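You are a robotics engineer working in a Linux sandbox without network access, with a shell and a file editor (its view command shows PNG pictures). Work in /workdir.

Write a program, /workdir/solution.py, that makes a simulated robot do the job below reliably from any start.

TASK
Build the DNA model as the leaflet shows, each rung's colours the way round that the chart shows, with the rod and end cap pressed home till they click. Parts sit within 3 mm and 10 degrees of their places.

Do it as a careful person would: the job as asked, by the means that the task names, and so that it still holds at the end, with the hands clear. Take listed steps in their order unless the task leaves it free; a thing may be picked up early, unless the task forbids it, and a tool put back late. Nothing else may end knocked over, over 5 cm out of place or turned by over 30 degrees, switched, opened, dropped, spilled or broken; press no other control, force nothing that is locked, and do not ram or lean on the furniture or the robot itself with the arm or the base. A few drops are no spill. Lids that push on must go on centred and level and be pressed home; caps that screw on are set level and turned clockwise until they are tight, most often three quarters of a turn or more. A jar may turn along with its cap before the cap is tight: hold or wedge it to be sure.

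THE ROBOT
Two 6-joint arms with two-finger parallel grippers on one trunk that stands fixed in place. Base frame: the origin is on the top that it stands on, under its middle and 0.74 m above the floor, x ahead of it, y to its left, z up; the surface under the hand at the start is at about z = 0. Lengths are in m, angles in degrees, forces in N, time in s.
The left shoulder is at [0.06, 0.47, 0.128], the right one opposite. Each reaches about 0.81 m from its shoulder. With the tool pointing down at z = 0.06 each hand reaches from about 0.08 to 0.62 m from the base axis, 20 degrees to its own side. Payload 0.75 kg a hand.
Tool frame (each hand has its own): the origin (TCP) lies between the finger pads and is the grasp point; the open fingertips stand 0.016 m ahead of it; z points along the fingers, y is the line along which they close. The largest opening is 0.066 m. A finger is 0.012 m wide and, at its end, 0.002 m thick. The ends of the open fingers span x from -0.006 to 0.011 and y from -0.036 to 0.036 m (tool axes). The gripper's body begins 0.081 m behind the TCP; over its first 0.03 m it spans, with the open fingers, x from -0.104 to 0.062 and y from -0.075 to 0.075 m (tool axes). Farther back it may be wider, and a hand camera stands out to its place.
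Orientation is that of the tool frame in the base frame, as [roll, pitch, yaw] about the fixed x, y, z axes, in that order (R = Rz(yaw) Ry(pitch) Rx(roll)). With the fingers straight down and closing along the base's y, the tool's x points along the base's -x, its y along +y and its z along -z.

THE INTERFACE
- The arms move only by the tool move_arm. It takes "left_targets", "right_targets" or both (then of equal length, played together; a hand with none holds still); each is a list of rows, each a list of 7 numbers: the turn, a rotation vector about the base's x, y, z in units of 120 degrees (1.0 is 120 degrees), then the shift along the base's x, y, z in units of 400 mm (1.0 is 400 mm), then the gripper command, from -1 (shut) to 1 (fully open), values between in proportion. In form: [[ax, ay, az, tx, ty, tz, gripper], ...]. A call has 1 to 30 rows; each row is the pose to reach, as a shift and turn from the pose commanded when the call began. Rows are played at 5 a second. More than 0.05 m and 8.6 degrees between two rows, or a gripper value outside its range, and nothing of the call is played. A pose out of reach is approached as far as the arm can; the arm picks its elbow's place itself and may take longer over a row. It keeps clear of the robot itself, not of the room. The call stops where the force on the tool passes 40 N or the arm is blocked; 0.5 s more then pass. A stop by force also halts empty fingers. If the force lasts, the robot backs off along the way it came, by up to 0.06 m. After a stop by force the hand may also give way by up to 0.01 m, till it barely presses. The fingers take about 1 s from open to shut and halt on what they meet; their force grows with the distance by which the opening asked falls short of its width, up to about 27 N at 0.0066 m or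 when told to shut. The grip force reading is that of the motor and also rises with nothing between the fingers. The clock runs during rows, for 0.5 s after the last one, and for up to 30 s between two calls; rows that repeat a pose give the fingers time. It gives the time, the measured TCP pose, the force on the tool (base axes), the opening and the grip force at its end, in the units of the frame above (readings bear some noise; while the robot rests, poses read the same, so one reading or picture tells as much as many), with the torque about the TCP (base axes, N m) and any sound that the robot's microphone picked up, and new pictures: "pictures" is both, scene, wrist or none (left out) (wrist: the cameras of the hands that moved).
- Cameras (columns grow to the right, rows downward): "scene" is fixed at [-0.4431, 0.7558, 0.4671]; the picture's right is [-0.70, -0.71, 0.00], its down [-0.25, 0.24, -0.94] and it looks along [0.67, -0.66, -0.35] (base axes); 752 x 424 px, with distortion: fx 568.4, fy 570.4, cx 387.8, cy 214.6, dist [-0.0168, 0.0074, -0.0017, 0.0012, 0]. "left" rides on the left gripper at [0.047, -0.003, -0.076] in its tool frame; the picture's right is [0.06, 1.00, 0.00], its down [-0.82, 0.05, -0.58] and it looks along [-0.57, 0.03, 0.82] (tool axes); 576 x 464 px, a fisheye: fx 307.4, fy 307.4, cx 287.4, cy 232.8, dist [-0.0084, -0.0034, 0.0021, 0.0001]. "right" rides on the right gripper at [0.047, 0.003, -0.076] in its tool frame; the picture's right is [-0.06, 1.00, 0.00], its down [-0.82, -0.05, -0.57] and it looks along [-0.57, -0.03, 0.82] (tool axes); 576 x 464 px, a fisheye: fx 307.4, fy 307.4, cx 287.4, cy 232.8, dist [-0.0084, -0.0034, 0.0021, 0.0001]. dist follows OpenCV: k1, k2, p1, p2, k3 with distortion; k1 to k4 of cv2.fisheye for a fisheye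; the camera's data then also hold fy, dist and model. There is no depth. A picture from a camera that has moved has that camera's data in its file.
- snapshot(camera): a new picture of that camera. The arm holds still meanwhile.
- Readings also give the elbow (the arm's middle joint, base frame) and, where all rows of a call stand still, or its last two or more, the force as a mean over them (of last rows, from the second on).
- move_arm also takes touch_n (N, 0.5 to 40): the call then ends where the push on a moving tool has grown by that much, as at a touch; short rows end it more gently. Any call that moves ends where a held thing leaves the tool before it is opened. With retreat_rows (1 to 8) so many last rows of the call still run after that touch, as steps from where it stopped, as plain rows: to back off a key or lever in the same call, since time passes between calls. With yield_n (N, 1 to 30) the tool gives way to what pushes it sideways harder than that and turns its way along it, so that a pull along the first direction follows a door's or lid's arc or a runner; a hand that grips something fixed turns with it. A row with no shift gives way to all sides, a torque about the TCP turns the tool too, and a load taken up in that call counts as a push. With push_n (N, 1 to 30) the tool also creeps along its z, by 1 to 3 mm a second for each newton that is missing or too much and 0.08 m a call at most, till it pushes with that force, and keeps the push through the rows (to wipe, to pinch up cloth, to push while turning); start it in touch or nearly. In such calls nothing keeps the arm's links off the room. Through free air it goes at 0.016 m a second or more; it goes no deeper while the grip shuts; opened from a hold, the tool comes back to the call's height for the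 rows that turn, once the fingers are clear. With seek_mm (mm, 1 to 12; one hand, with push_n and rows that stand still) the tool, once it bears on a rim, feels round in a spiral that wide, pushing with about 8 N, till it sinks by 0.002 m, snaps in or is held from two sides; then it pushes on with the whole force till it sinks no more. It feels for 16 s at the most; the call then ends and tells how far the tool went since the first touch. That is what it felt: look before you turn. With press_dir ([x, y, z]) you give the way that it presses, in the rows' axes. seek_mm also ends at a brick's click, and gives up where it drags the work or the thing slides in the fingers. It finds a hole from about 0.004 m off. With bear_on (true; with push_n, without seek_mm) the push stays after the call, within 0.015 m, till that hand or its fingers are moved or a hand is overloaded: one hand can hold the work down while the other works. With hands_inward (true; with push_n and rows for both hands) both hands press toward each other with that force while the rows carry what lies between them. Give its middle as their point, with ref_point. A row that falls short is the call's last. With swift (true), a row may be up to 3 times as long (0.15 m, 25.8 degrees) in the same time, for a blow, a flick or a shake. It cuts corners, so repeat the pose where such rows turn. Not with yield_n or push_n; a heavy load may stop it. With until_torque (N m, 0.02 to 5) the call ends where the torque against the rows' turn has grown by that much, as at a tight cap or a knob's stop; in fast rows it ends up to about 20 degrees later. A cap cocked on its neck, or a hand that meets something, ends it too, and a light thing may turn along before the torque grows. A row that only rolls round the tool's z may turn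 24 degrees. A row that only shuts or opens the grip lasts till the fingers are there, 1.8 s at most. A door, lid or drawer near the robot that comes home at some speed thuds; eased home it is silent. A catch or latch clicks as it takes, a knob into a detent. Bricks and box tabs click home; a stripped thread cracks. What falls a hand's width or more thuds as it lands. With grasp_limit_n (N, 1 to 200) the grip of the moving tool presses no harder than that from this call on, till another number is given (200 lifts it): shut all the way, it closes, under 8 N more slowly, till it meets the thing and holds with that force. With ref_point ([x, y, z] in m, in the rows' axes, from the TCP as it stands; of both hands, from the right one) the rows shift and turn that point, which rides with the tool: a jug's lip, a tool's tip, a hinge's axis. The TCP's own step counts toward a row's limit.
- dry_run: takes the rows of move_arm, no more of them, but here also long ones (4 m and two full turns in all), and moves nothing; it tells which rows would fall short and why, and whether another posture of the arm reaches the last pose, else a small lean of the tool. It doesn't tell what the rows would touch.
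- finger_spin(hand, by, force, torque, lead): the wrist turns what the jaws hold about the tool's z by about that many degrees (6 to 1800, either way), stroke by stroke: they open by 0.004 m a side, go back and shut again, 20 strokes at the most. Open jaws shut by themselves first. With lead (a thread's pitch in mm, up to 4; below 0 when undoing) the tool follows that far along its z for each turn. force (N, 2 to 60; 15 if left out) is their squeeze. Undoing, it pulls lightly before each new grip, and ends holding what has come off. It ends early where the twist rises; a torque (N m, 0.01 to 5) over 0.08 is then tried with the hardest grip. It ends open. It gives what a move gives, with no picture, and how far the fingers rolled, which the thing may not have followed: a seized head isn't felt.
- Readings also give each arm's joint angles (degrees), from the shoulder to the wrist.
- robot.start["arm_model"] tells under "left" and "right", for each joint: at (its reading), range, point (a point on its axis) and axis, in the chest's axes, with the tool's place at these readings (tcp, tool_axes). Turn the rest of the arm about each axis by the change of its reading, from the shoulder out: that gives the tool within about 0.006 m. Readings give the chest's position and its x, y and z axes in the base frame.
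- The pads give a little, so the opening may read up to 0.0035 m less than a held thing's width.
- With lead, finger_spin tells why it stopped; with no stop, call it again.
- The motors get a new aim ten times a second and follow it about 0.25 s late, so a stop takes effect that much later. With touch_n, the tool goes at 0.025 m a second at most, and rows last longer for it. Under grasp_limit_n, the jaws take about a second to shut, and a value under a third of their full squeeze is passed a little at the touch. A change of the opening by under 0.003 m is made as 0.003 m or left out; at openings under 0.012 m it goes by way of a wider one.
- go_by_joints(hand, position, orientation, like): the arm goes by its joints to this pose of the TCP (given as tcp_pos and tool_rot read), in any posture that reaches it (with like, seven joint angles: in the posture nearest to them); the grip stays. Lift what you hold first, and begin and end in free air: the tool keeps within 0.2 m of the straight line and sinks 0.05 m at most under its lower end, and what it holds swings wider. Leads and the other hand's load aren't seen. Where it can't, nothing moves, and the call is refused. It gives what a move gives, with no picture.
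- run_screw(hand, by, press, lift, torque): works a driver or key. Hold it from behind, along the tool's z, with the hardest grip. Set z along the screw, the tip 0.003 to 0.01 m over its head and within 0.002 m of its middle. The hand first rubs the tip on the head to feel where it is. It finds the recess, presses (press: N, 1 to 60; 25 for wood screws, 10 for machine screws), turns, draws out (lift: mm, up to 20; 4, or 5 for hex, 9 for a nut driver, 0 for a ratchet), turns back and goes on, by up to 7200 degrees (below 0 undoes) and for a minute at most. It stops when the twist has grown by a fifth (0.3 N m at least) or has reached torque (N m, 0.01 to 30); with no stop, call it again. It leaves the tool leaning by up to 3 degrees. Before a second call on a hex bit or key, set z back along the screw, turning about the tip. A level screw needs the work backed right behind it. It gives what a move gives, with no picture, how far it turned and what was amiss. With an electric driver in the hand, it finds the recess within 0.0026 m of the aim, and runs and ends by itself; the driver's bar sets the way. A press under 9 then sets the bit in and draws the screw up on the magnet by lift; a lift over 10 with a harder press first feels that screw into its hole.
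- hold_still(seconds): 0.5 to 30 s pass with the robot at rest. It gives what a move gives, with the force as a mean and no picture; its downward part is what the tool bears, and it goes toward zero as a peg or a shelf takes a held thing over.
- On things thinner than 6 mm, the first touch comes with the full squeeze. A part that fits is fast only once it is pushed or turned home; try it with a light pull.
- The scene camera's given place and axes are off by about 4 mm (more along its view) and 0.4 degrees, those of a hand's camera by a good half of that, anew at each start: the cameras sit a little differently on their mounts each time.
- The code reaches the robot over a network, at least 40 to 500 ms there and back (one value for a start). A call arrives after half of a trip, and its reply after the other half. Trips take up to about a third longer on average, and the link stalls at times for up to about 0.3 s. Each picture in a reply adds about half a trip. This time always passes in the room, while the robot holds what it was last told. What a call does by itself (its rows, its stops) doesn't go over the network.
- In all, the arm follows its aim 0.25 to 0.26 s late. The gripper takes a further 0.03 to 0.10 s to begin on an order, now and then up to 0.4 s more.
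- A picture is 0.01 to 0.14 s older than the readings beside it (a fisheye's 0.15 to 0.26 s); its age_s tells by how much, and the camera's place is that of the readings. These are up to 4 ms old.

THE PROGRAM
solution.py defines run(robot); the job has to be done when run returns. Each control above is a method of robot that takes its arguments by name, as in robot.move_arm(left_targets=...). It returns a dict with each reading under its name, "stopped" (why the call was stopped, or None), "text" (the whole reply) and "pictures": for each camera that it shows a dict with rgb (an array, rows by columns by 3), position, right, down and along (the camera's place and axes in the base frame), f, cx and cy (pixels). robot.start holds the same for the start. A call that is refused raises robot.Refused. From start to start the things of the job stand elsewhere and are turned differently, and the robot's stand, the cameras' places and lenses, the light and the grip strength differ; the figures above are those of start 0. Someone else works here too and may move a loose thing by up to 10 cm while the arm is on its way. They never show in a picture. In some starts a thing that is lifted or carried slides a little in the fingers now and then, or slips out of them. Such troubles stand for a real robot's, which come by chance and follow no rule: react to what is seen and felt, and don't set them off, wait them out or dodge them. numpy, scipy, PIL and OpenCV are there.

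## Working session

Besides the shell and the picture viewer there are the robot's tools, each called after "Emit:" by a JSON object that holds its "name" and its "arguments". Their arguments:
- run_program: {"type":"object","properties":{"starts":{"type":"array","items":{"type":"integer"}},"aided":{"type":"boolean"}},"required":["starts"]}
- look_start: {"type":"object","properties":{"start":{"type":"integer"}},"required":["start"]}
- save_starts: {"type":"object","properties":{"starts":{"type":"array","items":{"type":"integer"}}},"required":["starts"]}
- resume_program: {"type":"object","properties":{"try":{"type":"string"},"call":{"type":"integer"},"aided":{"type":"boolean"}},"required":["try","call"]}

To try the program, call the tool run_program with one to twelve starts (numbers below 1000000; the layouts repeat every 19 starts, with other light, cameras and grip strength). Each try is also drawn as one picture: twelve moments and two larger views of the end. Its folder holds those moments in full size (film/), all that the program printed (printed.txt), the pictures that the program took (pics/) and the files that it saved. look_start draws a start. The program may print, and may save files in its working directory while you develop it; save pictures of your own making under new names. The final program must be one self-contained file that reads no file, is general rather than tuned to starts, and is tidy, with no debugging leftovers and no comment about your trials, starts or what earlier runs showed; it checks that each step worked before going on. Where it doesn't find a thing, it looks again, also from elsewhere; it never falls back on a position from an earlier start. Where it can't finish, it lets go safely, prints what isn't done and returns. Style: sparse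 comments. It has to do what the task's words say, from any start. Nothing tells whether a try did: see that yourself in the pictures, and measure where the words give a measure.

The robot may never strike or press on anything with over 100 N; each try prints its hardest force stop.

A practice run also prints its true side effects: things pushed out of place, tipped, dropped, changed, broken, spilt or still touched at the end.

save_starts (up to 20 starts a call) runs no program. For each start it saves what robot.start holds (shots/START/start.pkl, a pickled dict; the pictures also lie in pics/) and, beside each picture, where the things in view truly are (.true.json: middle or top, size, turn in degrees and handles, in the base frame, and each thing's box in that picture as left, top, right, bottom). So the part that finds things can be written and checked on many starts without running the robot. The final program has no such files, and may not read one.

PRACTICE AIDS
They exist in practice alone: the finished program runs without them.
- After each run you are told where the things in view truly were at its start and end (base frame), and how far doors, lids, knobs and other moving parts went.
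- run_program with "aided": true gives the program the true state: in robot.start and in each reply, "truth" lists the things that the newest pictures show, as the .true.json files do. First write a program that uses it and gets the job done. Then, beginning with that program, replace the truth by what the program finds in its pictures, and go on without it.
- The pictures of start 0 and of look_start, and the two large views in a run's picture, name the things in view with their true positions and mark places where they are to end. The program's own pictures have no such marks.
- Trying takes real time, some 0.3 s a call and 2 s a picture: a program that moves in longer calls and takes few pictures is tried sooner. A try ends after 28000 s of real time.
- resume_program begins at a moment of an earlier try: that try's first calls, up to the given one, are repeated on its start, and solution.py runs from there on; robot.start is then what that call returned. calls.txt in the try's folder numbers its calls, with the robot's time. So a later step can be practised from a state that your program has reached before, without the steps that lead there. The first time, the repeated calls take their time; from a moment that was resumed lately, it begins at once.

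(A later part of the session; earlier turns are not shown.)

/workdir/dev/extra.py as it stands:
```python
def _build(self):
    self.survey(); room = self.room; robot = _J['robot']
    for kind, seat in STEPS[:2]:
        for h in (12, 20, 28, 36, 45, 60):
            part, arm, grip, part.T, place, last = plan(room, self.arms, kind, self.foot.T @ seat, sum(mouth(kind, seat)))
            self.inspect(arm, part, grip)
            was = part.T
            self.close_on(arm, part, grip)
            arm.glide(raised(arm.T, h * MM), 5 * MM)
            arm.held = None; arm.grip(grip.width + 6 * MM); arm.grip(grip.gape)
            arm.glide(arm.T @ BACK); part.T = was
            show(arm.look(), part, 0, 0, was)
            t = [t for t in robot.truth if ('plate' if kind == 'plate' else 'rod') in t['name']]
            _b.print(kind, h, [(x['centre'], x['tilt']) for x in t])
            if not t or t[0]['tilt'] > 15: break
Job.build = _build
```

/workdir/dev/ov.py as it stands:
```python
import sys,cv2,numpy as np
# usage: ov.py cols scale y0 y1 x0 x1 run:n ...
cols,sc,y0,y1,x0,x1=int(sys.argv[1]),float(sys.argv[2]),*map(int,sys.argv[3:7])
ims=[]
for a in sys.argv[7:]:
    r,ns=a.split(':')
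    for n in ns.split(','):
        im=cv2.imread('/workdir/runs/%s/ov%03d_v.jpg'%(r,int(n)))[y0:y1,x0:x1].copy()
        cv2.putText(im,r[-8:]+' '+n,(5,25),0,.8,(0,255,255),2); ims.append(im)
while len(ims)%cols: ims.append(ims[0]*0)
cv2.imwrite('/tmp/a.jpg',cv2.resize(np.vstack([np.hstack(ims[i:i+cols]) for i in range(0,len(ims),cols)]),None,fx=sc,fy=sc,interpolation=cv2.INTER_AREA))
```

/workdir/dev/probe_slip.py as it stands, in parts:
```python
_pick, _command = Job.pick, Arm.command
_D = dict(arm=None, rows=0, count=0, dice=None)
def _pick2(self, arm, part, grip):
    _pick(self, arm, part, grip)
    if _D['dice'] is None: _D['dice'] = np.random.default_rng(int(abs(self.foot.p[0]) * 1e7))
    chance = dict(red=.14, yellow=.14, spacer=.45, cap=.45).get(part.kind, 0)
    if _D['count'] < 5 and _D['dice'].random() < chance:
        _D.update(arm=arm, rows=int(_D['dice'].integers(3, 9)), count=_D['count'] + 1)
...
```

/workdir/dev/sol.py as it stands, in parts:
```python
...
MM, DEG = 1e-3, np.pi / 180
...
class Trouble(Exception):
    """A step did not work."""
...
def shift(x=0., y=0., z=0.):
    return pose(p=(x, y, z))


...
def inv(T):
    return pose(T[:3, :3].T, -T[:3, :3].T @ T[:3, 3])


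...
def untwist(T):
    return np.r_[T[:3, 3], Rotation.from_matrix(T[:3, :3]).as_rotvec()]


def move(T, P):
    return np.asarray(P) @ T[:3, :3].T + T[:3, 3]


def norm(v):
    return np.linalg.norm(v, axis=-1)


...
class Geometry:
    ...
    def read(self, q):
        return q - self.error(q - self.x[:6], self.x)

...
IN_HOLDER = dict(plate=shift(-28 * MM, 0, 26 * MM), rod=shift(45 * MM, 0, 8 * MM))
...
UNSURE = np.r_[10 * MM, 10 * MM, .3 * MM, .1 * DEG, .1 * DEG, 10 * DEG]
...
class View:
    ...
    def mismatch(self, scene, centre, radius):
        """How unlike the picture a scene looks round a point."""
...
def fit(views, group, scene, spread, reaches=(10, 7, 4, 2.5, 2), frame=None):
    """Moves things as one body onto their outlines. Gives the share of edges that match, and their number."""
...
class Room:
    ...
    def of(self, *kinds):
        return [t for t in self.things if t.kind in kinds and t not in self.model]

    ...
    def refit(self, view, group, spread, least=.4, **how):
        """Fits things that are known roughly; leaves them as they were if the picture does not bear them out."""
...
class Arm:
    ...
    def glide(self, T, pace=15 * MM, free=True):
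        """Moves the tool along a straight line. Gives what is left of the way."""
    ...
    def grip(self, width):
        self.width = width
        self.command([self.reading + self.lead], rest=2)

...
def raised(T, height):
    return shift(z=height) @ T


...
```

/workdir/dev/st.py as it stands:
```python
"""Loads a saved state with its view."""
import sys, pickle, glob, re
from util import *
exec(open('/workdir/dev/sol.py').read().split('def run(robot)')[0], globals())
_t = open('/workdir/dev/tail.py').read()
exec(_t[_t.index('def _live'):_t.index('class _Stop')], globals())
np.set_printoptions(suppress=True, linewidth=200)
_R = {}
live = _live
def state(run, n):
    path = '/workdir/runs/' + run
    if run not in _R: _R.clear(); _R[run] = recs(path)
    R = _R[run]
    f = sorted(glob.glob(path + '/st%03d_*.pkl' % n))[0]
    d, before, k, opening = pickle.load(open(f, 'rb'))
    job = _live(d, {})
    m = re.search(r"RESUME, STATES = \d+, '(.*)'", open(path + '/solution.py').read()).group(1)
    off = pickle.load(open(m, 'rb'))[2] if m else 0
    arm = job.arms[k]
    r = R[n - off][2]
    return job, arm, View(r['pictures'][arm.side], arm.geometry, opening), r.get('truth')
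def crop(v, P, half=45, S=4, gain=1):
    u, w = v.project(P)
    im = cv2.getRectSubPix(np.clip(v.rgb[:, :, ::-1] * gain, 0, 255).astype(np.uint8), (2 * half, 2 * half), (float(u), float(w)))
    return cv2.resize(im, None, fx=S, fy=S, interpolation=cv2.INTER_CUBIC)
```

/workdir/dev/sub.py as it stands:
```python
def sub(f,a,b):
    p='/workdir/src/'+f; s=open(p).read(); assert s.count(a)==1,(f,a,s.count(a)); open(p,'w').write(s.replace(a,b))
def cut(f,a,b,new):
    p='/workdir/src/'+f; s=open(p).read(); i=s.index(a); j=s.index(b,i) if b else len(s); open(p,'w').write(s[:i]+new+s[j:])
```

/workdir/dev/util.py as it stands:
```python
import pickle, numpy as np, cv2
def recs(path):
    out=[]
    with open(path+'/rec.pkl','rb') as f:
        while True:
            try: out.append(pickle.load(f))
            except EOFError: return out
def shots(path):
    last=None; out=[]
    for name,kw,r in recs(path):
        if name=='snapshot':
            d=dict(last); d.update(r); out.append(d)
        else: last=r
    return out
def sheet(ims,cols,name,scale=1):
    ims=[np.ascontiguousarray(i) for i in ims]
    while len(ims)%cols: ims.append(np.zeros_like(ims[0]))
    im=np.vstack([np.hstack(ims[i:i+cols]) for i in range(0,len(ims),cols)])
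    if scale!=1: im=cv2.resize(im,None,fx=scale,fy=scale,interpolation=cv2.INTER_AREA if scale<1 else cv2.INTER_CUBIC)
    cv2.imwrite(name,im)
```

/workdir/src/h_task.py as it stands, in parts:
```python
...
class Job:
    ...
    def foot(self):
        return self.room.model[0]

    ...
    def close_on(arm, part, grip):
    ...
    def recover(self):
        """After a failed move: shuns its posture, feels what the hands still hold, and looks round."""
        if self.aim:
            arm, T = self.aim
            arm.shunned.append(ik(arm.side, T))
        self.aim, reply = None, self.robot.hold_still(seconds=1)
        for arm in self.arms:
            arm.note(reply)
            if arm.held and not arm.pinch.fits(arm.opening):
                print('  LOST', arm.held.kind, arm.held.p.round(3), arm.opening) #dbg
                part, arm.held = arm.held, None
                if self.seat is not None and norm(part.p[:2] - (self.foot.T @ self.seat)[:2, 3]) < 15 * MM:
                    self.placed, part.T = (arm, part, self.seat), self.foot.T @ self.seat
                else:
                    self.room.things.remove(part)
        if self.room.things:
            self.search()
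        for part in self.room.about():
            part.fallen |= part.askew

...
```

```bash
cd /workdir/dev; rm extra.py; cat > q.py <<'EOF'
from st import *
import st, builtins, os
P = builtins.print; st.print = lambda *a: None; st.show = lambda *a: None
SP = dict(plate=np.r_[2 * MM, 1 * MM, 2 * MM, 10 * DEG, 4 * DEG, 1 * DEG], rod=np.r_[.5 * MM, .5 * MM, .1 * MM, 4 * DEG, 4 * DEG, 1 * DEG])
for run in ['042_start57', '042_start59', '042_start61'] + ['038_start%d' % k for k in range(38, 48)] + ['040_start%d' % k for k in (48, 49, 50, 51, 52)]:
    L = open('/workdir/runs/%s/log.txt' % run).read()
    items = re.findall(r'(\d+) fit (plate|rod) share 0.00', L) if run < '043' and run > '042' else list(zip([m for m in re.findall(r'(\d+) fit holder', L)], ('plate', 'rod')))
    for n, kind in items:
        job, arm, v, truth = state(run, int(n))
        room = job.room; part = room.of(kind)[0]
        room.refit(v, [t for t in room.stored], UNSURE, .3)
        others = [t for t in room.things if t is not part]; was = part.T
        share, count = fit([v], [part], others, SP[kind], (14, 9, 5, 3, 2))
        c = move(part.T, (0, 0, .017 if kind == 'plate' else .045))
        t = [(x['tilt'], round(norm(np.array(x['centre']) - move(was, (0, 0, .017 if kind == 'plate' else .122))) / MM)) for x in truth if kind in x['name']]
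        P(run, n, kind, t, 'share %.2f' % share, count, (untwist(inv(was) @ part.T) / np.r_[[MM] * 3, [DEG] * 3]).round(1), 'mis %.3f %.3f' % (v.mismatch(others + [part], c, .03), v.mismatch(others, c, .03)))
EOF
python q.py
```

```text
042_start57 63 plate [(0, 9)] share 1.00 83 [ 0.3  0.3 -0.4  0.7 -0.6 -0. ] mis 0.293 0.320
042_start57 75 plate [(7, 10)] share 0.99 86 [-1.3  0.2  3.4  0.8  1.2 -0.1] mis 0.297 0.324
042_start57 87 plate [(100, 58)] share 0.67 51 [ 0.6  0.  -1.4  6.5  0.7  0. ] mis 0.269 0.250
042_start57 102 rod [(0, 7)] share 0.75 74 [ 0.  -0.1  0.   0.3  0.4 -0. ] mis 0.240 0.246
042_start57 114 rod [(0, 8)] share 0.70 72 [ 0.  -0.3  0.   0.3  0.3 -0. ] mis 0.246 0.253
042_start57 126 rod [(0, 8)] share 0.72 78 [-0.   0.1 -0.   0.3  0.2 -0. ] mis 0.250 0.261
042_start57 138 rod [(0, 8)] share 0.73 85 [-0.  -0.  -0.   0.3  0.4 -0. ] mis 0.255 0.266
042_start57 150 rod [(0, 8)] share 0.78 98 [-0.   0.1 -0.   0.4  0.  -0. ] mis 0.260 0.271
042_start57 162 rod [(0, 8)] share 0.81 109 [-0.1 -0.  -0.   0.4  0.1  0. ] mis 0.262 0.273
042_start59 62 plate [(0, 6)] share 0.77 72 [-0.1  0.1  1.2  0.3 -1.   0.1] mis 0.196 0.225
042_start59 74 plate [(14, 9)] share 0.39 31 [ 0.1 -0.2 -0.6  0.   1.1 -0.2] mis 0.244 0.261
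042_start59 86 plate [(14, 8)] share 0.38 31 [ 0.1 -0.1 -0.3  0.3  0.8 -0.5] mis 0.246 0.266
042_start59 98 plate [(90, 67)] share 0.47 36 [-0.   0.  -0.9  6.1  1.5  0.3] mis 0.205 0.175
042_start59 110 rod [(3, 2)] share 0.43 52 [-0.1 -0.4 -0.  -2.4 -0.3 -0. ] mis 0.233 0.199
042_start59 122 rod [(0, 9)] share 0.50 62 [-0.1 -0.3 -0.   1.2  0.1 -0. ] mis 0.227 0.200
042_start59 134 rod [(0, 7)] share 0.53 68 [-0.1 -0.3 -0.   0.6  0.4 -0. ] mis 0.227 0.200
042_start59 146 rod [(5, 11)] share 0.38 56 [ 0.2 -0.1  0.  -0.8 -4.4  0. ] mis 0.246 0.220
042_start59 158 rod [(7, 15)] share 0.38 59 [ 0.  -0.4  0.  -0.9 -6.   0. ] mis 0.250 0.227
042_start59 170 rod [(23, 57)] share 0.09 14 [ 0.  -0.  -0.   1.2  0.6 -0. ] mis 0.255 0.208
042_start61 62 plate [(0, 5)] share 0.84 77 [ 0.6 -0.1 -0.  -0.1 -1.3 -0.3] mis 0.215 0.250
042_start61 74 plate [(7, 7)] share 0.80 74 [-2.3 -0.   2.9  0.   5.5  0.2] mis 0.220 0.252
042_start61 86 plate [(0, 5)] share 0.83 77 [-0.2 -0.2  0.4 -0.2 -1.2 -0. ] mis 0.220 0.252
042_start61 98 plate [(0, 4)] share 0.80 74 [ 0.7 -0.  -0.2  0.2 -0.8 -0.1] mis 0.224 0.256
042_start61 110 plate [(14, 6)] share 0.84 70 [-0.   0.1  0.6 11.7  4.6 -0.6] mis 0.218 0.263
042_start61 122 plate [(16, 7)] share 0.40 39 [ 2.3  0.4 -0.8  0.6  7.   0.3] mis 0.277 0.305
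042_start61 137 rod [(0, 2)] share 0.58 68 [-0.1 -0.6 -0.  -0.   0.8 -0. ] mis 0.207 0.179
042_start61 149 rod [(0, 2)] share 0.52 66 [-0.1 -0.4 -0.  -0.   0.8  0. ] mis 0.209 0.179
042_start61 161 rod [(0, 2)] share 0.59 79 [-0.  -0.2 -0.  -0.   0.6 -0. ] mis 0.215 0.187
042_start61 173 rod [(0, 3)] share 0.54 75 [-0.2 -0.2 -0.  -0.2  1.  -0. ] mis 0.214 0.187
042_start61 185 rod [(26, 52)] share 0.07 11 [-0.1 -0.4 -0.  -0.7 -2.8  0. ] mis 0.270 0.230
038_start38 53 plate [(0, 9)] share 1.00 62 [-0.3 -0.  -0.5  0.   0.5 -0. ] mis 0.269 0.296
038_start38 76 rod [(0, 7)] share 0.69 65 [ 0.  -0.3  0.  -0.   0.2 -0. ] mis 0.254 0.260
038_start39 52 plate [(0, 2)] share 0.87 81 [-0.5 -0.2  0.  -0.4  0.8  0. ] mis 0.192 0.221
038_start39 77 rod [(0, 3)] share 0.52 48 [-0.1 -0.  -0.   0.2  0.   0. ] mis 0.190 0.175
038_start40 52 plate [(0, 6)] share 0.74 46 [0.1 0.3 0.2 0.5 0.2 0. ] mis 0.184 0.218
038_start40 76 rod [(0, 6)] share 0.54 50 [-0.1 -0.  -0.   0.4  0.2  0. ] mis 0.238 0.212
038_start41 52 plate [(0, 3)] share 0.87 77 [ 0.  -0.  -0.3 -0.1 -0.4  0.1] mis 0.202 0.231
038_start41 74 rod [(0, 1)] share 0.49 47 [-0.2 -0.4 -0.   0.5 -0.1 -0. ] mis 0.249 0.216
038_start42 52 plate [(0, 2)] share 0.74 50 [ 0.3  0.1 -0.2  0.4 -0.5  0.1] mis 0.220 0.253
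038_start42 74 rod [(0, 1)] share 0.56 51 [-0.  -0.4 -0.  -0.2  0.6 -0. ] mis 0.201 0.174
038_start43 53 plate [(0, 3)] share 1.00 62 [-0.2  0.  -0.7  0.  -0.1  0. ] mis 0.286 0.314
038_start43 75 rod [(0, 1)] share 0.76 68 [-0.1 -0.3 -0.   0.   0.4 -0. ] mis 0.212 0.191
038_start44 52 plate [(0, 6)] share 0.83 49 [ 0.2 -0.   0.1  0.1  0.   0.1] mis 0.201 0.236
038_start44 74 rod [(0, 6)] share 0.47 43 [-0.1 -0.  -0.   0.3  0.2  0. ] mis 0.210 0.187
038_start45 52 plate [(0, 2)] share 0.82 75 [ 0.5  0.1  0.9  0.7  0.3 -0.1] mis 0.194 0.224
038_start45 75 rod [(0, 2)] share 0.45 43 [-0.1 -0.2 -0.   0.5  0.   0. ] mis 0.231 0.214
038_start46 52 plate [(0, 10)] share 0.79 73 [-0.4 -0.  -0.3 -0.1  0.6  0. ] mis 0.199 0.228
038_start46 75 rod [(0, 11)] share 0.38 35 [-0.2  0.1 -0.   0.3  0.2  0. ] mis 0.201 0.182
038_start47 53 plate [(0, 2)] share 0.79 73 [ 0.2  0.8 -0.2  1.6 -0.7 -0.2] mis 0.286 0.313
038_start47 76 rod [(0, 2)] share 0.64 54 [-0.1 -0.  -0.   0.2  0.1 -0. ] mis 0.191 0.172
040_start48 53 plate [(0, 5)] share 1.00 83 [-0.   0.4 -0.4  0.6 -0.7 -0. ] mis 0.279 0.305
040_start48 74 rod [(0, 5)] share 0.48 45 [ 0.   0.2 -0.   0.1  0.6  0. ] mis 0.237 0.210
040_start49 52 plate [(0, 5)] share 0.79 62 [ 0.4  0.3  0.2  0.8 -0.3  0. ] mis 0.205 0.237
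040_start49 75 rod [(0, 5)] share 0.73 64 [-0.  -0.  -0.   0.3  0.3 -0. ] mis 0.217 0.189
040_start50 52 plate [(0, 4)] share 0.78 70 [ 0.9  0.2  0.1  0.8 -0.8 -0.1] mis 0.199 0.231
040_start50 74 rod [(0, 3)] share 0.43 39 [-0.1  0.  -0.   0.3  0.3  0. ] mis 0.226 0.196
040_start51 52 plate [(0, 3)] share 0.80 73 [ 0.6  0.1  0.3  0.3 -0.9  0. ] mis 0.197 0.226
040_start51 75 rod [(0, 2)] share 0.31 28 [-0.  -0.6 -0.   1.2 -1.3  0. ] mis 0.213 0.201
040_start52 53 plate [(0, 2)] share 1.00 83 [-0.2  0.4 -0.7  0.8 -0.4 -0.1] mis 0.268 0.297
040_start52 89 rod [(0, 3)] share 0.51 46 [ 0.   0.2 -0.   0.3  0.5 -0. ] mis 0.184 0.167
```

```bash
cd /workdir/dev; python - <<'EOF'
from sub import *
sub('h_task.py', """                    self.placed, part.T = (arm, part, self.seat), self.foot.T @ self.seat
                else:
""", """                    self.placed, part.T = (arm, part, self.seat), self.foot.T @ self.seat
                elif part.kind in IN_HOLDER and norm((part.T - stored[0].T @ IN_HOLDER[part.kind])[:2, 3]) < 30 * MM:
                    part.T = stored[0].T @ IN_HOLDER[part.kind]
                    stored.append(part)
                else:
""")
sub('h_task.py', """        self.aim, reply = None, self.robot.hold_still(seconds=1)
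""", """        self.aim, stored, reply = None, self.room.stored, self.robot.hold_still(seconds=1)
""")
EOF
grep -h "THERE rod" ../runs/0[34]*/log.txt | awk '{printf "%s/%s ", $3, $4}'; echo; grep -h "CHECK rod\|CHECK cap" ../runs/0[34]*/log.txt | awk '{print $2, $NF}' | sort | uniq -c
python - <<'EOF'
s = open('/workdir/dev/probe_slip.py').read()
s = s.replace("chance = dict(red=.14, yellow=.14, spacer=.45, cap=.45).get(part.kind, 0)", "chance = dict(red=.2, yellow=.2, spacer=.3, cap=.4).get(part.kind, 0)")
s = s.replace("    _pick(self, arm, part, grip)\n", """    if part in self.room.stored and not _D.get(part.kind):
        _D[part.kind] = True
        self.close_on(arm, part, grip); self.room.stored.remove(part)
        arm.glide(raised(arm.T, (16 if part.kind == 'plate' else 28) * MM), 5 * MM)
        arm.grip(grip.width + 6 * MM); arm.glide(arm.T @ shift(z=-.025)); arm.grip(0)
        raise Trouble('dropped')
    _pick(self, arm, part, grip)
""")
open('/workdir/dev/extra.py', 'w').write(s)
EOF
./mk.sh 99
```

```text
0.2/0.223 0.229/0.239 0.201/0.226 0.182/0.193 0.226/0.244 0.184/0.202 0.166/0.19 0.178/0.196 0.176/0.189 0.218/0.244 0.174/0.194 0.172/0.193 0.162/0.182 0.183/0.205 0.176/0.195 0.177/0.187 0.162/0.184 0.159/0.173 0.172/0.192 0.214/0.228 0.176/0.197 0.18/0.195 0.21/0.228 0.162/0.177 0.18/0.203 0.163/0.183 0.171/0.184 0.21/0.235 
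     26 cap True
     28 rod True
```

Emit:
{"name": "run_program", "arguments": {"starts": [63,64,65,66,67,68], "aided": true}}

```text
start 63: the program ran to its end; ended at 1549 s after 821 calls; force stops 0; side effects: none; picture: runs/043_start63/film.png
truly, at the start (base frame, m): model foot middle [0.244, -0.025, 0.017], turned -81.0 degrees; black spacer middle [0.406, 0.411, 0.01], turned -71.0 degrees; red and green rung middle [0.269, -0.253, 0.012], turned -178.0 degrees; red and green rung middle [0.222, 0.24, 0.012], turned 30.0 degrees; yellow and blue rung middle [0.138, 0.347, 0.012], turned 170.0 degrees; yellow and blue rung middle [0.42, -0.033, 0.012], turned -144.0 degrees; yellow and blue rung middle [0.265, -0.546, 0.012], turned 178.0 degrees; red and green rung middle [0.219, 0.138, 0.012], turned 7.0 degrees; yellow and blue rung middle [0.402, -0.146, 0.012], turned 158.0 degrees; red and green rung middle [0.422, 0.091, 0.012], turned 169.0 degrees; red and green rung middle [0.381, 0.254, 0.012], turned -114.0 degrees; yellow and blue rung middle [0.237, -0.163, 0.012], turned 167.0 degrees; yellow and blue rung middle [0.435, -0.276, 0.012], turned -32.0 degrees; red and green rung middle [0.171, -0.352, 0.012], turned 132.0 degrees; name plate middle [0.355, -0.381, 0.043], turned 1.0 degrees; centre rod middle [0.428, -0.38, 0.13], turned -89.0 degrees
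truly, at the end (base frame, m): model foot middle [0.244, -0.025, 0.017], turned -81.0 degrees; black spacer middle [0.244, -0.025, 0.04], turned -116.0 degrees; red and green rung middle [0.244, -0.025, 0.185], turned 28.0 degrees; red and green rung middle [0.243, -0.025, 0.137], turned 100.0 degrees; yellow and blue rung middle [0.244, -0.025, 0.217], turned -80.0 degrees; yellow and blue rung middle [0.244, -0.025, 0.121], turned -116.0 degrees; yellow and blue rung middle [0.244, -0.025, 0.089], turned -9.0 degrees; red and green rung middle [0.244, -0.025, 0.073], turned 135.0 degrees; yellow and blue rung middle [0.243, -0.025, 0.153], turned 137.0 degrees; red and green rung middle [0.244, -0.025, 0.169], turned -7.0 degrees; red and green rung middle [0.244, -0.025, 0.057], turned -80.0 degrees; yellow and blue rung middle [0.244, -0.025, 0.105], turned -152.0 degrees; yellow and blue rung middle [0.244, -0.025, 0.201], turned 65.0 degrees; red and green rung middle [0.244, -0.025, 0.233], turned -45.0 degrees; name plate middle [0.198, -0.033, 0.028], turned -81.0 degrees; end cap middle [0.244, -0.025, 0.254], turned -43.0 degrees
16 steps; ['61:plate:dropped', '119:rod:dropped', '205:spacer:dropped', '520:red:dropped', '729:red:a pose is out of reach']

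start 64: the program ran to its end; ended at 2526 s after 1258 calls; force stops 0; side effects: none; picture: runs/043_start64/film.png
truly, at the start (base frame, m): model foot middle [0.249, -0.059, 0.017], turned -87.0 degrees; black spacer middle [0.169, 0.081, 0.01], turned 42.0 degrees; red and green rung middle [0.213, -0.412, 0.012], turned 80.0 degrees; red and green rung middle [0.421, 0.259, 0.012], turned -4.0 degrees; yellow and blue rung middle [0.153, 0.17, 0.012], turned 6.0 degrees; yellow and blue rung middle [0.457, 0.088, 0.012], turned 135.0 degrees; yellow and blue rung middle [0.348, -0.357, 0.012], turned 0.0 degrees; red and green rung middle [0.312, 0.079, 0.012], turned 7.0 degrees; yellow and blue rung middle [0.423, -0.196, 0.012], turned -177.0 degrees; red and green rung middle [0.305, 0.466, 0.012], turned 9.0 degrees; red and green rung middle [0.185, 0.287, 0.012], turned -175.0 degrees; yellow and blue rung middle [0.288, -0.232, 0.012], turned -122.0 degrees; yellow and blue rung middle [0.429, -0.059, 0.012], turned 48.0 degrees; red and green rung middle [0.441, -0.288, 0.012], turned -1.0 degrees; name plate middle [0.369, -0.441, 0.043], turned 0.0 degrees; centre rod middle [0.442, -0.44, 0.13], turned -90.0 degrees
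truly, at the end (base frame, m): model foot middle [0.249, -0.06, 0.017], turned -87.0 degrees; black spacer middle [0.249, -0.06, 0.04], turned 56.0 degrees; red and green rung middle [0.249, -0.06, 0.137], turned 93.0 degrees; red and green rung middle [0.25, -0.059, 0.169], turned -16.0 degrees; yellow and blue rung middle [0.25, -0.059, 0.089], turned -16.0 degrees; yellow and blue rung middle [0.25, -0.06, 0.217], turned -86.0 degrees; yellow and blue rung middle [0.25, -0.06, 0.105], turned -160.0 degrees; red and green rung middle [0.25, -0.06, 0.073], turned 127.0 degrees; yellow and blue rung middle [0.249, -0.06, 0.201], turned 57.0 degrees; red and green rung middle [0.25, -0.06, 0.185], turned 20.0 degrees; red and green rung middle [0.249, -0.06, 0.057], turned -88.0 degrees; yellow and blue rung middle [0.249, -0.06, 0.121], turned -123.0 degrees; yellow and blue rung middle [0.249, -0.06, 0.153], turned 128.0 degrees; red and green rung middle [0.25, -0.06, 0.233], turned -51.0 degrees; name plate middle [0.204, -0.062, 0.028], turned 92.0 degrees; end cap middle [0.249, -0.06, 0.254], turned -125.0 degrees
16 steps; ['61:plate:dropped', '120:rod:dropped', '159:rod:the grip missed', '419:yellow:dropped', '516:red:dropped', '603:yellow:dropped', '656:yellow:dropped', '819:yellow:dropped', '986:red:it is not in sight', '1073:red:it is not in sight']

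start 65: the program ran to its end; ended at 1265 s after 690 calls; force stops 0; side effects: none; picture: runs/043_start65/film.png
truly, at the start (base frame, m): model foot middle [0.333, -0.13, 0.017], turned -92.0 degrees; black spacer middle [0.338, 0.345, 0.01], turned 111.0 degrees; red and green rung middle [0.108, -0.185, 0.012], turned 97.0 degrees; red and green rung middle [0.428, 0.333, 0.012], turned -75.0 degrees; yellow and blue rung middle [0.22, 0.196, 0.012], turned 0.0 degrees; yellow and blue rung middle [0.406, 0.058, 0.012], turned -150.0 degrees; yellow and blue rung middle [0.404, -0.499, 0.012], turned 127.0 degrees; red and green rung middle [0.269, 0.098, 0.012], turned -9.0 degrees; yellow and blue rung middle [0.474, -0.135, 0.012], turned -107.0 degrees; red and green rung middle [0.117, 0.285, 0.012], turned 17.0 degrees; red and green rung middle [0.358, 0.205, 0.012], turned 20.0 degrees; yellow and blue rung middle [0.178, -0.051, 0.012], turned -90.0 degrees; yellow and blue rung middle [0.454, -0.254, 0.012], turned -2.0 degrees; red and green rung middle [0.245, -0.343, 0.012], turned -108.0 degrees; name plate middle [0.389, -0.387, 0.043], turned 1.0 degrees; centre rod middle [0.462, -0.386, 0.13], turned -89.0 degrees
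truly, at the end (base frame, m): model foot middle [0.333, -0.13, 0.017], turned -92.0 degrees; black spacer middle [0.292, 0.214, 0.013], turned 106.0 degrees; red and green rung middle [0.108, -0.185, 0.012], turned 97.0 degrees; red and green rung middle [0.428, 0.333, 0.012], turned -75.0 degrees; yellow and blue rung middle [0.22, 0.195, 0.012], turned -1.0 degrees; yellow and blue rung middle [0.406, 0.058, 0.012], turned -150.0 degrees; yellow and blue rung middle [0.404, -0.499, 0.012], turned 127.0 degrees; red and green rung middle [0.269, 0.098, 0.012], turned -9.0 degrees; yellow and blue rung middle [0.474, -0.135, 0.012], turned -107.0 degrees; red and green rung middle [0.117, 0.285, 0.012], turned 17.0 degrees; red and green rung middle [0.358, 0.205, 0.012], turned 20.0 degrees; yellow and blue rung middle [0.178, -0.051, 0.012], turned -90.0 degrees; yellow and blue rung middle [0.454, -0.254, 0.012], turned -2.0 degrees; red and green rung middle [0.245, -0.343, 0.012], turned -108.0 degrees; name plate middle [0.286, -0.128, 0.028], turned -92.0 degrees; centre rod middle [0.333, -0.13, 0.134], turned -24.0 degrees
2 steps; ['61:plate:dropped', '91:plate:it is not where it was', '151:rod:dropped', '231:spacer:dropped', '268:spacer:its teeth do not show', '306:spacer:dropped', '330:spacer:it is not in sight', '355:spacer:it is not in sight', '391:spacer:there is no way to take it', '424:spacer:there is no way to take it', '457:spacer:there is no way to take it', '492:spacer:there is no way to take it', '525:spacer:there is no way to take it', '556:spacer:there is no way to take it', '602:spacer:there is no way to take it', '647:spacer:there is no way to take it', '690:spacer:there is no way to take it']

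start 66: the program ran to its end; ended at 1804 s after 859 calls; force stops 0; side effects: none; picture: runs/043_start66/film.png
truly, at the start (base frame, m): model foot middle [0.281, -0.059, 0.017], turned -178.0 degrees; black spacer middle [0.13, 0.304, 0.01], turned 64.0 degrees; red and green rung middle [0.313, -0.246, 0.012], turned 0.0 degrees; red and green rung middle [0.349, 0.297, 0.012], turned 72.0 degrees; yellow and blue rung middle [0.195, 0.19, 0.012], turned 6.0 degrees; yellow and blue rung middle [0.426, 0.106, 0.012], turned 20.0 degrees; yellow and blue rung middle [0.452, -0.423, 0.012], turned -13.0 degrees; red and green rung middle [0.198, 0.09, 0.012], turned 17.0 degrees; yellow and blue rung middle [0.447, -0.204, 0.012], turned -180.0 degrees; red and green rung middle [0.32, 0.436, 0.012], turned -148.0 degrees; red and green rung middle [0.393, 0.191, 0.012], turned 0.0 degrees; yellow and blue rung middle [0.274, -0.177, 0.012], turned 177.0 degrees; yellow and blue rung middle [0.446, -0.126, 0.012], turned 7.0 degrees; red and green rung middle [0.169, -0.29, 0.012], turned -22.0 degrees; name plate middle [0.258, -0.413, 0.043], turned 2.0 degrees; centre rod middle [0.331, -0.411, 0.13], turned -88.0 degrees
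truly, at the end (base frame, m): model foot middle [0.282, -0.06, 0.017], turned -178.0 degrees; black spacer middle [0.282, -0.06, 0.04], turned 146.0 degrees; red and green rung middle [0.282, -0.06, 0.073], turned 38.0 degrees; red and green rung middle [0.282, -0.06, 0.137], turned 2.0 degrees; yellow and blue rung middle [0.282, -0.059, 0.089], turned -106.0 degrees; yellow and blue rung middle [0.282, -0.06, 0.217], turned -178.0 degrees; yellow and blue rung middle [0.282, -0.06, 0.153], turned 38.0 degrees; red and green rung middle [0.281, -0.06, 0.233], turned -142.0 degrees; yellow and blue rung middle [0.282, -0.059, 0.121], turned 146.0 degrees; red and green rung middle [0.281, -0.06, 0.185], turned -70.0 degrees; red and green rung middle [0.282, -0.06, 0.169], turned -105.0 degrees; yellow and blue rung middle [0.282, -0.06, 0.105], turned 110.0 degrees; yellow and blue rung middle [0.282, -0.059, 0.201], turned -34.0 degrees; red and green rung middle [0.281, -0.059, 0.057], turned -178.0 degrees; name plate middle [0.28, -0.013, 0.028], turned 2.0 degrees; centre rod middle [0.282, -0.06, 0.134], turned -12.0 degrees
16 steps; ['62:plate:dropped', '128:rod:dropped', '473:yellow:dropped', '516:yellow:dropped', '666:red:dropped', '698:red:it is not in sight', '749:red:dropped']

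start 67: the program ran to its end; ended at 1924 s after 1093 calls; force stops 0; side effects: none; picture: runs/043_start67/film.png
truly, at the start (base frame, m): model foot middle [0.185, -0.089, 0.017], turned -15.0 degrees; black spacer middle [0.256, 0.046, 0.01], turned 90.0 degrees; red and green rung middle [0.214, -0.238, 0.012], turned 163.0 degrees; red and green rung middle [0.399, 0.39, 0.012], turned -63.0 degrees; yellow and blue rung middle [0.14, 0.28, 0.012], turned 176.0 degrees; yellow and blue rung middle [0.391, 0.115, 0.012], turned -168.0 degrees; yellow and blue rung middle [0.432, -0.321, 0.012], turned 0.0 degrees; red and green rung middle [0.136, 0.116, 0.012], turned 0.0 degrees; yellow and blue rung middle [0.39, -0.143, 0.012], turned 3.0 degrees; red and green rung middle [0.37, 0.287, 0.012], turned -2.0 degrees; red and green rung middle [0.344, 0.217, 0.012], turned -3.0 degrees; yellow and blue rung middle [0.357, -0.008, 0.012], turned 110.0 degrees; yellow and blue rung middle [0.351, -0.225, 0.012], turned -2.0 degrees; red and green rung middle [0.283, -0.323, 0.012], turned 6.0 degrees; name plate middle [0.35, -0.414, 0.043], turned -13.0 degrees; centre rod middle [0.421, -0.431, 0.13], turned -103.0 degrees
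truly, at the end (base frame, m): model foot middle [0.185, -0.089, 0.017], turned -15.0 degrees; black spacer middle [0.185, -0.089, 0.04], turned 129.0 degrees; red and green rung middle [0.185, -0.09, 0.057], turned -15.0 degrees; red and green rung middle [0.185, -0.089, 0.169], turned 57.0 degrees; yellow and blue rung middle [0.185, -0.089, 0.105], turned -87.0 degrees; yellow and blue rung middle [0.185, -0.089, 0.089], turned 57.0 degrees; yellow and blue rung middle [0.185, -0.089, 0.153], turned -159.0 degrees; red and green rung middle [0.185, -0.089, 0.073], turned -159.0 degrees; yellow and blue rung middle [0.185, -0.089, 0.217], turned -15.0 degrees; red and green rung middle [0.185, -0.089, 0.137], turned 165.0 degrees; red and green rung middle [0.185, -0.089, 0.233], turned 22.0 degrees; yellow and blue rung middle [0.185, -0.089, 0.121], turned -51.0 degrees; yellow and blue rung middle [0.185, -0.089, 0.201], turned 129.0 degrees; red and green rung middle [0.185, -0.089, 0.185], turned 93.0 degrees; name plate middle [0.172, -0.134, 0.028], turned -15.0 degrees; end cap middle [0.185, -0.089, 0.254], turned 102.0 degrees
16 steps; ['61:plate:dropped', '127:rod:dropped', '296:yellow:dropped', '367:yellow:dropped', '497:red:dropped', '560:red:dropped', '808:yellow:the grip missed', '950:red:it is not in sight', '1003:red:dropped']

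start 68: the program ran to its end; ended at 2259 s after 1323 calls; force stops 0; side effects: none; picture: runs/043_start68/film.png
truly, at the start (base frame, m): model foot middle [0.44, -0.051, 0.017], turned -84.0 degrees; black spacer middle [0.255, 0.352, 0.01], turned -116.0 degrees; red and green rung middle [0.244, -0.268, 0.012], turned -163.0 degrees; red and green rung middle [0.143, 0.295, 0.012], turned 118.0 degrees; yellow and blue rung middle [0.222, -0.04, 0.012], turned 27.0 degrees; yellow and blue rung middle [0.448, 0.11, 0.012], turned -8.0 degrees; yellow and blue rung middle [0.431, -0.32, 0.012], turned 4.0 degrees; red and green rung middle [0.227, 0.086, 0.012], turned -105.0 degrees; yellow and blue rung middle [0.416, -0.182, 0.012], turned 179.0 degrees; red and green rung middle [0.434, 0.432, 0.012], turned -65.0 degrees; red and green rung middle [0.302, 0.237, 0.012], turned -22.0 degrees; yellow and blue rung middle [0.278, -0.174, 0.012], turned 13.0 degrees; yellow and blue rung middle [0.429, -0.247, 0.012], turned -1.0 degrees; red and green rung middle [0.274, -0.422, 0.012], turned -77.0 degrees; name plate middle [0.386, -0.43, 0.043], turned 15.0 degrees; centre rod middle [0.456, -0.411, 0.13], turned -75.0 degrees
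truly, at the end (base frame, m): model foot middle [0.44, -0.05, 0.017], turned -84.0 degrees; black spacer middle [0.441, -0.05, 0.04], turned -120.0 degrees; red and green rung middle [0.441, -0.05, 0.073], turned 131.0 degrees; red and green rung middle [0.441, -0.05, 0.185], turned 23.0 degrees; yellow and blue rung middle [0.441, -0.05, 0.089], turned -12.0 degrees; yellow and blue rung middle [0.441, -0.05, 0.105], turned -156.0 degrees; yellow and blue rung middle [0.441, -0.05, 0.201], turned 59.0 degrees; red and green rung middle [0.44, -0.05, 0.057], turned -85.0 degrees; yellow and blue rung middle [0.441, -0.05, 0.217], turned -85.0 degrees; red and green rung middle [0.441, -0.051, 0.233], turned -49.0 degrees; red and green rung middle [0.441, -0.05, 0.169], turned -12.0 degrees; yellow and blue rung middle [0.441, -0.051, 0.153], turned 133.0 degrees; yellow and blue rung middle [0.441, -0.05, 0.121], turned -120.0 degrees; red and green rung middle [0.441, -0.051, 0.137], turned 96.0 degrees; name plate middle [0.395, -0.055, 0.028], turned 96.0 degrees; end cap middle [0.44, -0.05, 0.254], turned 35.0 degrees
16 steps; ['61:plate:dropped', '91:plate:it is not where it was', '154:rod:dropped', '212:spacer:it is not in sight', '422:yellow:dropped', '533:yellow:dropped', '685:red:dropped', '739:red:stopped in row 2 (left hand): ', '929:yellow:the grip missed', '1038:red:dropped', '1117:red:it is not in sight', '1163:red:stopped in row 4 (left hand): ']
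```

```bash
cd /workdir/runs; f() { grep -n "DROP\|settle\|TROUBLE\|  move \|SEARCH\|opening\|teeth\|  new \|LOST" $1/log.txt | cut -c1-175; }; echo 65; f 043_start65 | sed -n 14,48p; echo 68; f 043_start68 | grep -B5 -A4 "stopped in row\|grip missed\|not in sight" | head -70
```

```text
65
88:  LOST rod [ 0.438 -0.386  0.056] 0.0
96:   new yellow [ 0.487 -0.131  0.   ] True
97:  SEARCH [('cap', 0.37, 0.44), ('red', 0.1, -0.19), ('red', 0.12, 0.28), ('red', 0.24, -0.35), ('red', 0.27, 0.09), ('red', 0.36, 0.2), ('red', 0.43, 0.33), ('spacer', 0.34
99:   new yellow [ 0.465 -0.145  0.   ] True
102:  move rod right (0, 44, (0, 0, 42)) [ 0.45  -0.397  0.008] [ 0.328 -0.137  0.012] True
108:   opening 0.0088 [ 0.9 -0.3  0.1 -0.   0.1  0.1]
142:   settle yellow 0 1 [ 0.4694 -0.1425  0.0095] 0.57 0 [  0  69 104  88]
145:  move spacer left (96, 70, (0, 0, 12.5)) [0.34  0.339 0.   ] [0.18  0.128 0.   ] False
148:   teeth -72 0.48 0.15
150:  move spacer left (96, 90, (0, 0, 12.5)) [0.341 0.339 0.   ] [0.18  0.128 0.   ] False
154:   teeth 0 0.52 0.17
159:   opening 0.027 [-1.2 -1.2  1.2  0.2 -0.1 -0.2]
161:DROP spacer [0.294 0.232 0.042]
162:  TROUBLE spacer dropped
164:  LOST spacer [0.294 0.231 0.042] 0.0
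167:   new spacer [0.321 0.286 0.   ] True
168:  SEARCH [('cap', 0.37, 0.44), ('red', 0.1, -0.19), ('red', 0.12, 0.28), ('red', 0.24, -0.35), ('red', 0.27, 0.09), ('red', 0.36, 0.2), ('red', 0.43, 0.33), ('spacer', 0.3
174:   settle spacer 0 0 [0.321  0.2844 0.0091] 0.92 -0.76 [  0  40 208 178 177 140 163 183 184 183 196 143 228 179 208 177 177 140 163 184 200 185 186 175 164 179]
177:  move spacer left (96, 70, (0, 0, 12.5)) [0.321 0.285 0.   ] [0.18  0.128 0.   ] False
180:   teeth -86 0.4 0.15
182:  move spacer left (72, 90, (0, 0, 12.5)) [0.321 0.285 0.   ] [0.18  0.128 0.   ] False
185:   teeth 0 0.24 0.21
186:  TROUBLE spacer its teeth do not show
190:  SEARCH [('cap', 0.37, 0.44), ('red', 0.1, -0.19), ('red', 0.12, 0.28), ('red', 0.24, -0.35), ('red', 0.27, 0.09), ('red', 0.36, 0.2), ('red', 0.43, 0.32), ('spacer', 0.3
192:  move spacer left (72, 70, (0, 0, 12.5)) [0.321 0.285 0.   ] [0.18  0.128 0.   ] False
195:   teeth 0 0.82 0.13
200:   opening 0.0254 [ 0.9  0.4  3.4 -0.1  0.2  0.2]
202:DROP spacer [0.232 0.164 0.046]
203:  TROUBLE spacer dropped
205:  LOST spacer [0.232 0.164 0.046] 0.0
208:  SEARCH [('cap', 0.37, 0.44), ('red', 0.1, -0.19), ('red', 0.12, 0.28), ('red', 0.24, -0.35), ('red', 0.27, 0.09), ('red', 0.36, 0.2), ('red', 0.43, 0.32), ('yellow', 0.1
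209:  TROUBLE spacer it is not in sight
213:  SEARCH [('cap', 0.37, 0.44), ('red', 0.1, -0.19), ('red', 0.12, 0.28), ('red', 0.24, -0.35), ('red', 0.27, 0.09), ('red', 0.36, 0.2), ('red', 0.43, 0.32), ('yellow', 0.1
214:  TROUBLE spacer it is not in sight
218:   new spacer [0.286 0.205 0.   ] True
68
95:  move rod right (0, 44, (0, 0, 42)) [ 0.434 -0.442  0.008] [ 0.445 -0.056  0.012] True
101:   opening 0.0089 [0.4 0.  0.5 0.2 0.1 0.1]
130:  move spacer left (120, 70, (0, 0, 12.5)) [0.26  0.348 0.   ] [0.244 0.192 0.   ] False
131:   new spacer [0.276 0.347 0.   ] True
132:   new spacer [0.326 0.353 0.   ] True
134:  TROUBLE spacer it is not in sight
138:  SEARCH [('cap', 0.41, 0.2), ('red', 0.15, 0.29), ('red', 0.23, 0.08), ('red', 0.25, -0.27), ('red', 0.27, -0.43), ('red', 0.31, 0.23), ('red', 0.44, 0.43), ('spacer', 0.
143:   settle spacer 0 0 [0.3258 0.3549 0.0092] 0.92 -0.84 [  0  38 152 140 138 140 156 177 167 195 128 143 136 135 150 141 139 141 157 177 170 194 131 142 137 135]
146:  move spacer left (144, 70, (0, 0, 12.5)) [0.326 0.355 0.   ] [0.244 0.192 0.   ] False
149:   teeth 60 0.72 0.14
--
602:  SEARCH [('cap', 0.41, 0.2), ('red', 0.15, 0.29), ('red', 0.3, 0.23), ('red', 0.44, 0.43), ('yellow', 0.39, -0.13), ('yellow', 0.43, -0.33)]
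613:   settle yellow 0 11 [ 0.3905 -0.1282  0.0176] 0.67 0 [  0  63 106 110]
619:   settle red 0 2 [0.302  0.2281 0.0096] 0.67 0 [  0  66 147 107]
622:  move red left (4, 90, (0, 0, 12.5)) [0.302 0.228 0.   ] [0.276 0.192 0.   ] False
629:   opening 0.027 [-0.6 -0.7  0.5  0.1  0.  -0.1]
652:  TROUBLE red stopped in row 2 (left hand): the held thing left the tool; the commanded pose is now the measured one
654:  LOST red [0.303 0.23  0.021] 0.0
657:   new red [0.301 0.219 0.   ] True
658:  SEARCH [('cap', 0.41, 0.2), ('red', 0.15, 0.29), ('red', 0.3, 0.22), ('red', 0.44, 0.43), ('yellow', 0.39, -0.13), ('yellow', 0.43, -0.33)]
669:   settle yellow 0 11 [ 0.3901 -0.1283  0.0175] 0.66 0 [  0  64 104 100]
--
780:   opening 0.027 [ 1.   0.6  1.3 -0.1  0.3 -0.1]
787:  move yellow right (4, 48, (0, 0, 12.5)) [ 0.436 -0.256  0.   ] [ 0.444 -0.056  0.189] True
794:   opening 0.027 [ 0.1  0.4  1.1 -0.2 -0.  -0.2]
828:  move yellow right (-70, 52, (47.5, 16.5, 17)) [ 0.392 -0.129  0.011] [ 0.308 -0.128  0.   ] False
836:   opening 0.0 [ 1.   0.7  0.3 -0.3  0.1 -0.1]
838:  TROUBLE yellow the grip missed
842:   new yellow [ 0.395 -0.146  0.   ] True
844:  SEARCH [('cap', 0.41, 0.2), ('red', 0.44, 0.43), ('yellow', 0.39, -0.14)]
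852:   settle yellow 0 29 [ 0.3888 -0.1404  0.0144] 0.65 0 [ 0 53 78 93]
855:  move yellow right (90, 90, (-47.5, -18, 17)) [ 0.393 -0.137  0.007] [ 0.404 -0.192  0.   ] False
--
954:   opening 0.0192 [-1.9 -0.6  1.6  0.3 -0.3  0.2]
967:   settle red 1 163 [0.4994 0.3185 0.0132] 0.48 0 [ 76   0 205 121]
970:  move red left (180, 228, (-27, 0, 5)) [0.499 0.319 0.022] [0.509 0.456 0.041] False
978:   opening 0.0189 [ 1.  -1.2  0.9  0.1 -0.1  0.4]
986:   new red [0.52  0.441 0.   ] True
988:  TROUBLE red it is not in sight
993:  SEARCH [('cap', 0.41, 0.2), ('red', 0.53, 0.44)]
1003:   settle red 2 83 [0.5205 0.4331 0.0165] 0.51 0 [100  72   0  54]
1006:  move red left (180, 110, (-27, 5, 7.2)) [0.514 0.44  0.015] [0.469 0.262 0.011] False
1013:   opening 0.0111 [ 0.4  0.7  2.7 -0.1 -0.   0.4]
1036:  TROUBLE red stopped in row 4 (left hand): the held thing left the tool; the commanded pose is now the measured one
1038:  LOST red [0.512 0.44  0.076] 0.0
1041:   new red [0.499 0.453 0.   ] True
1042:  SEARCH [('cap', 0.41, 0.2), ('red', 0.5, 0.45)]
1050:   settle red 0 2 [0.4975 0.4526 0.0092] 0.59 0 [  0  57 140  65]
```

```bash
cd /workdir/runs; grep " fit .* share 0.00 0 " 043_start65/log.txt | awk '{print $1}' | tail -8 | tr '\n' ' '; grep "settle" 043_start65/log.txt | tail -3 | cut -c1-120; ns=$(grep " fit .* share 0.00 0 " 043_start65/log.txt | awk '{print $1}' | tail -4 | tr '\n' ',' | sed 's/,$//'); python ../dev/ov.py 4 0.42 0 700 0 1152 043_start65:$ns
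```

```text
673 675 677 679 682 685 688 690    settle yellow 0 2 [ 0.47   -0.1425  0.0096] 0.56 0 [  0  68  96 100]
   settle spacer 14 90 [0.2919 0.2086 0.013 ] 0.66 0.2 [101  79   0  29  86  86  99 123 125  90  75  59  36  30   0  28 
   settle yellow 0 4 [ 0.4698 -0.1425  0.0097] 0.56 0 [ 0 69 99 98]
```

View /tmp/a.jpg

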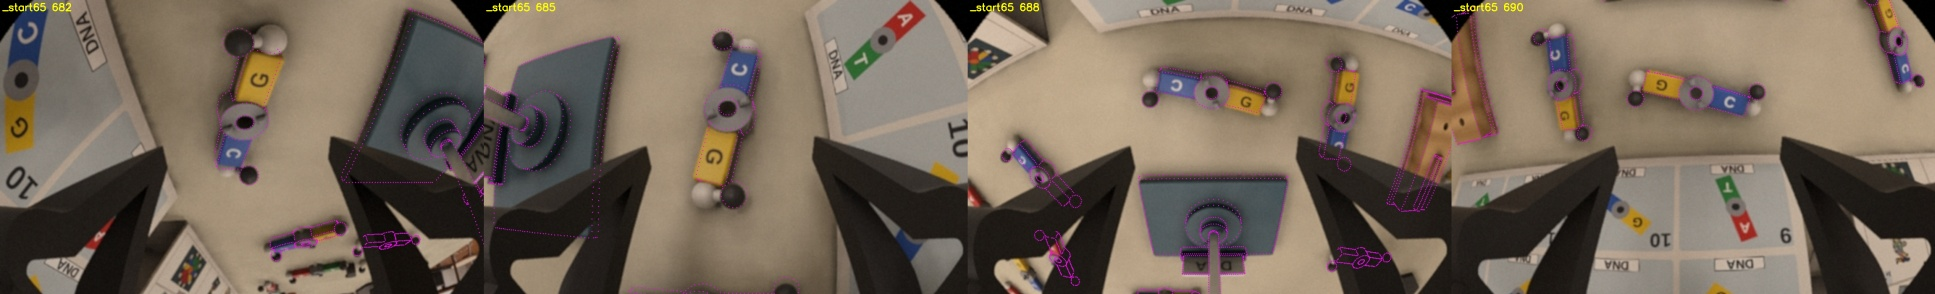

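```bash
cd /workdir/runs; python ../dev/ov.py 4 0.42 0 700 0 1152 043_start65:673,675,677,679
```

```text
(no output)
```

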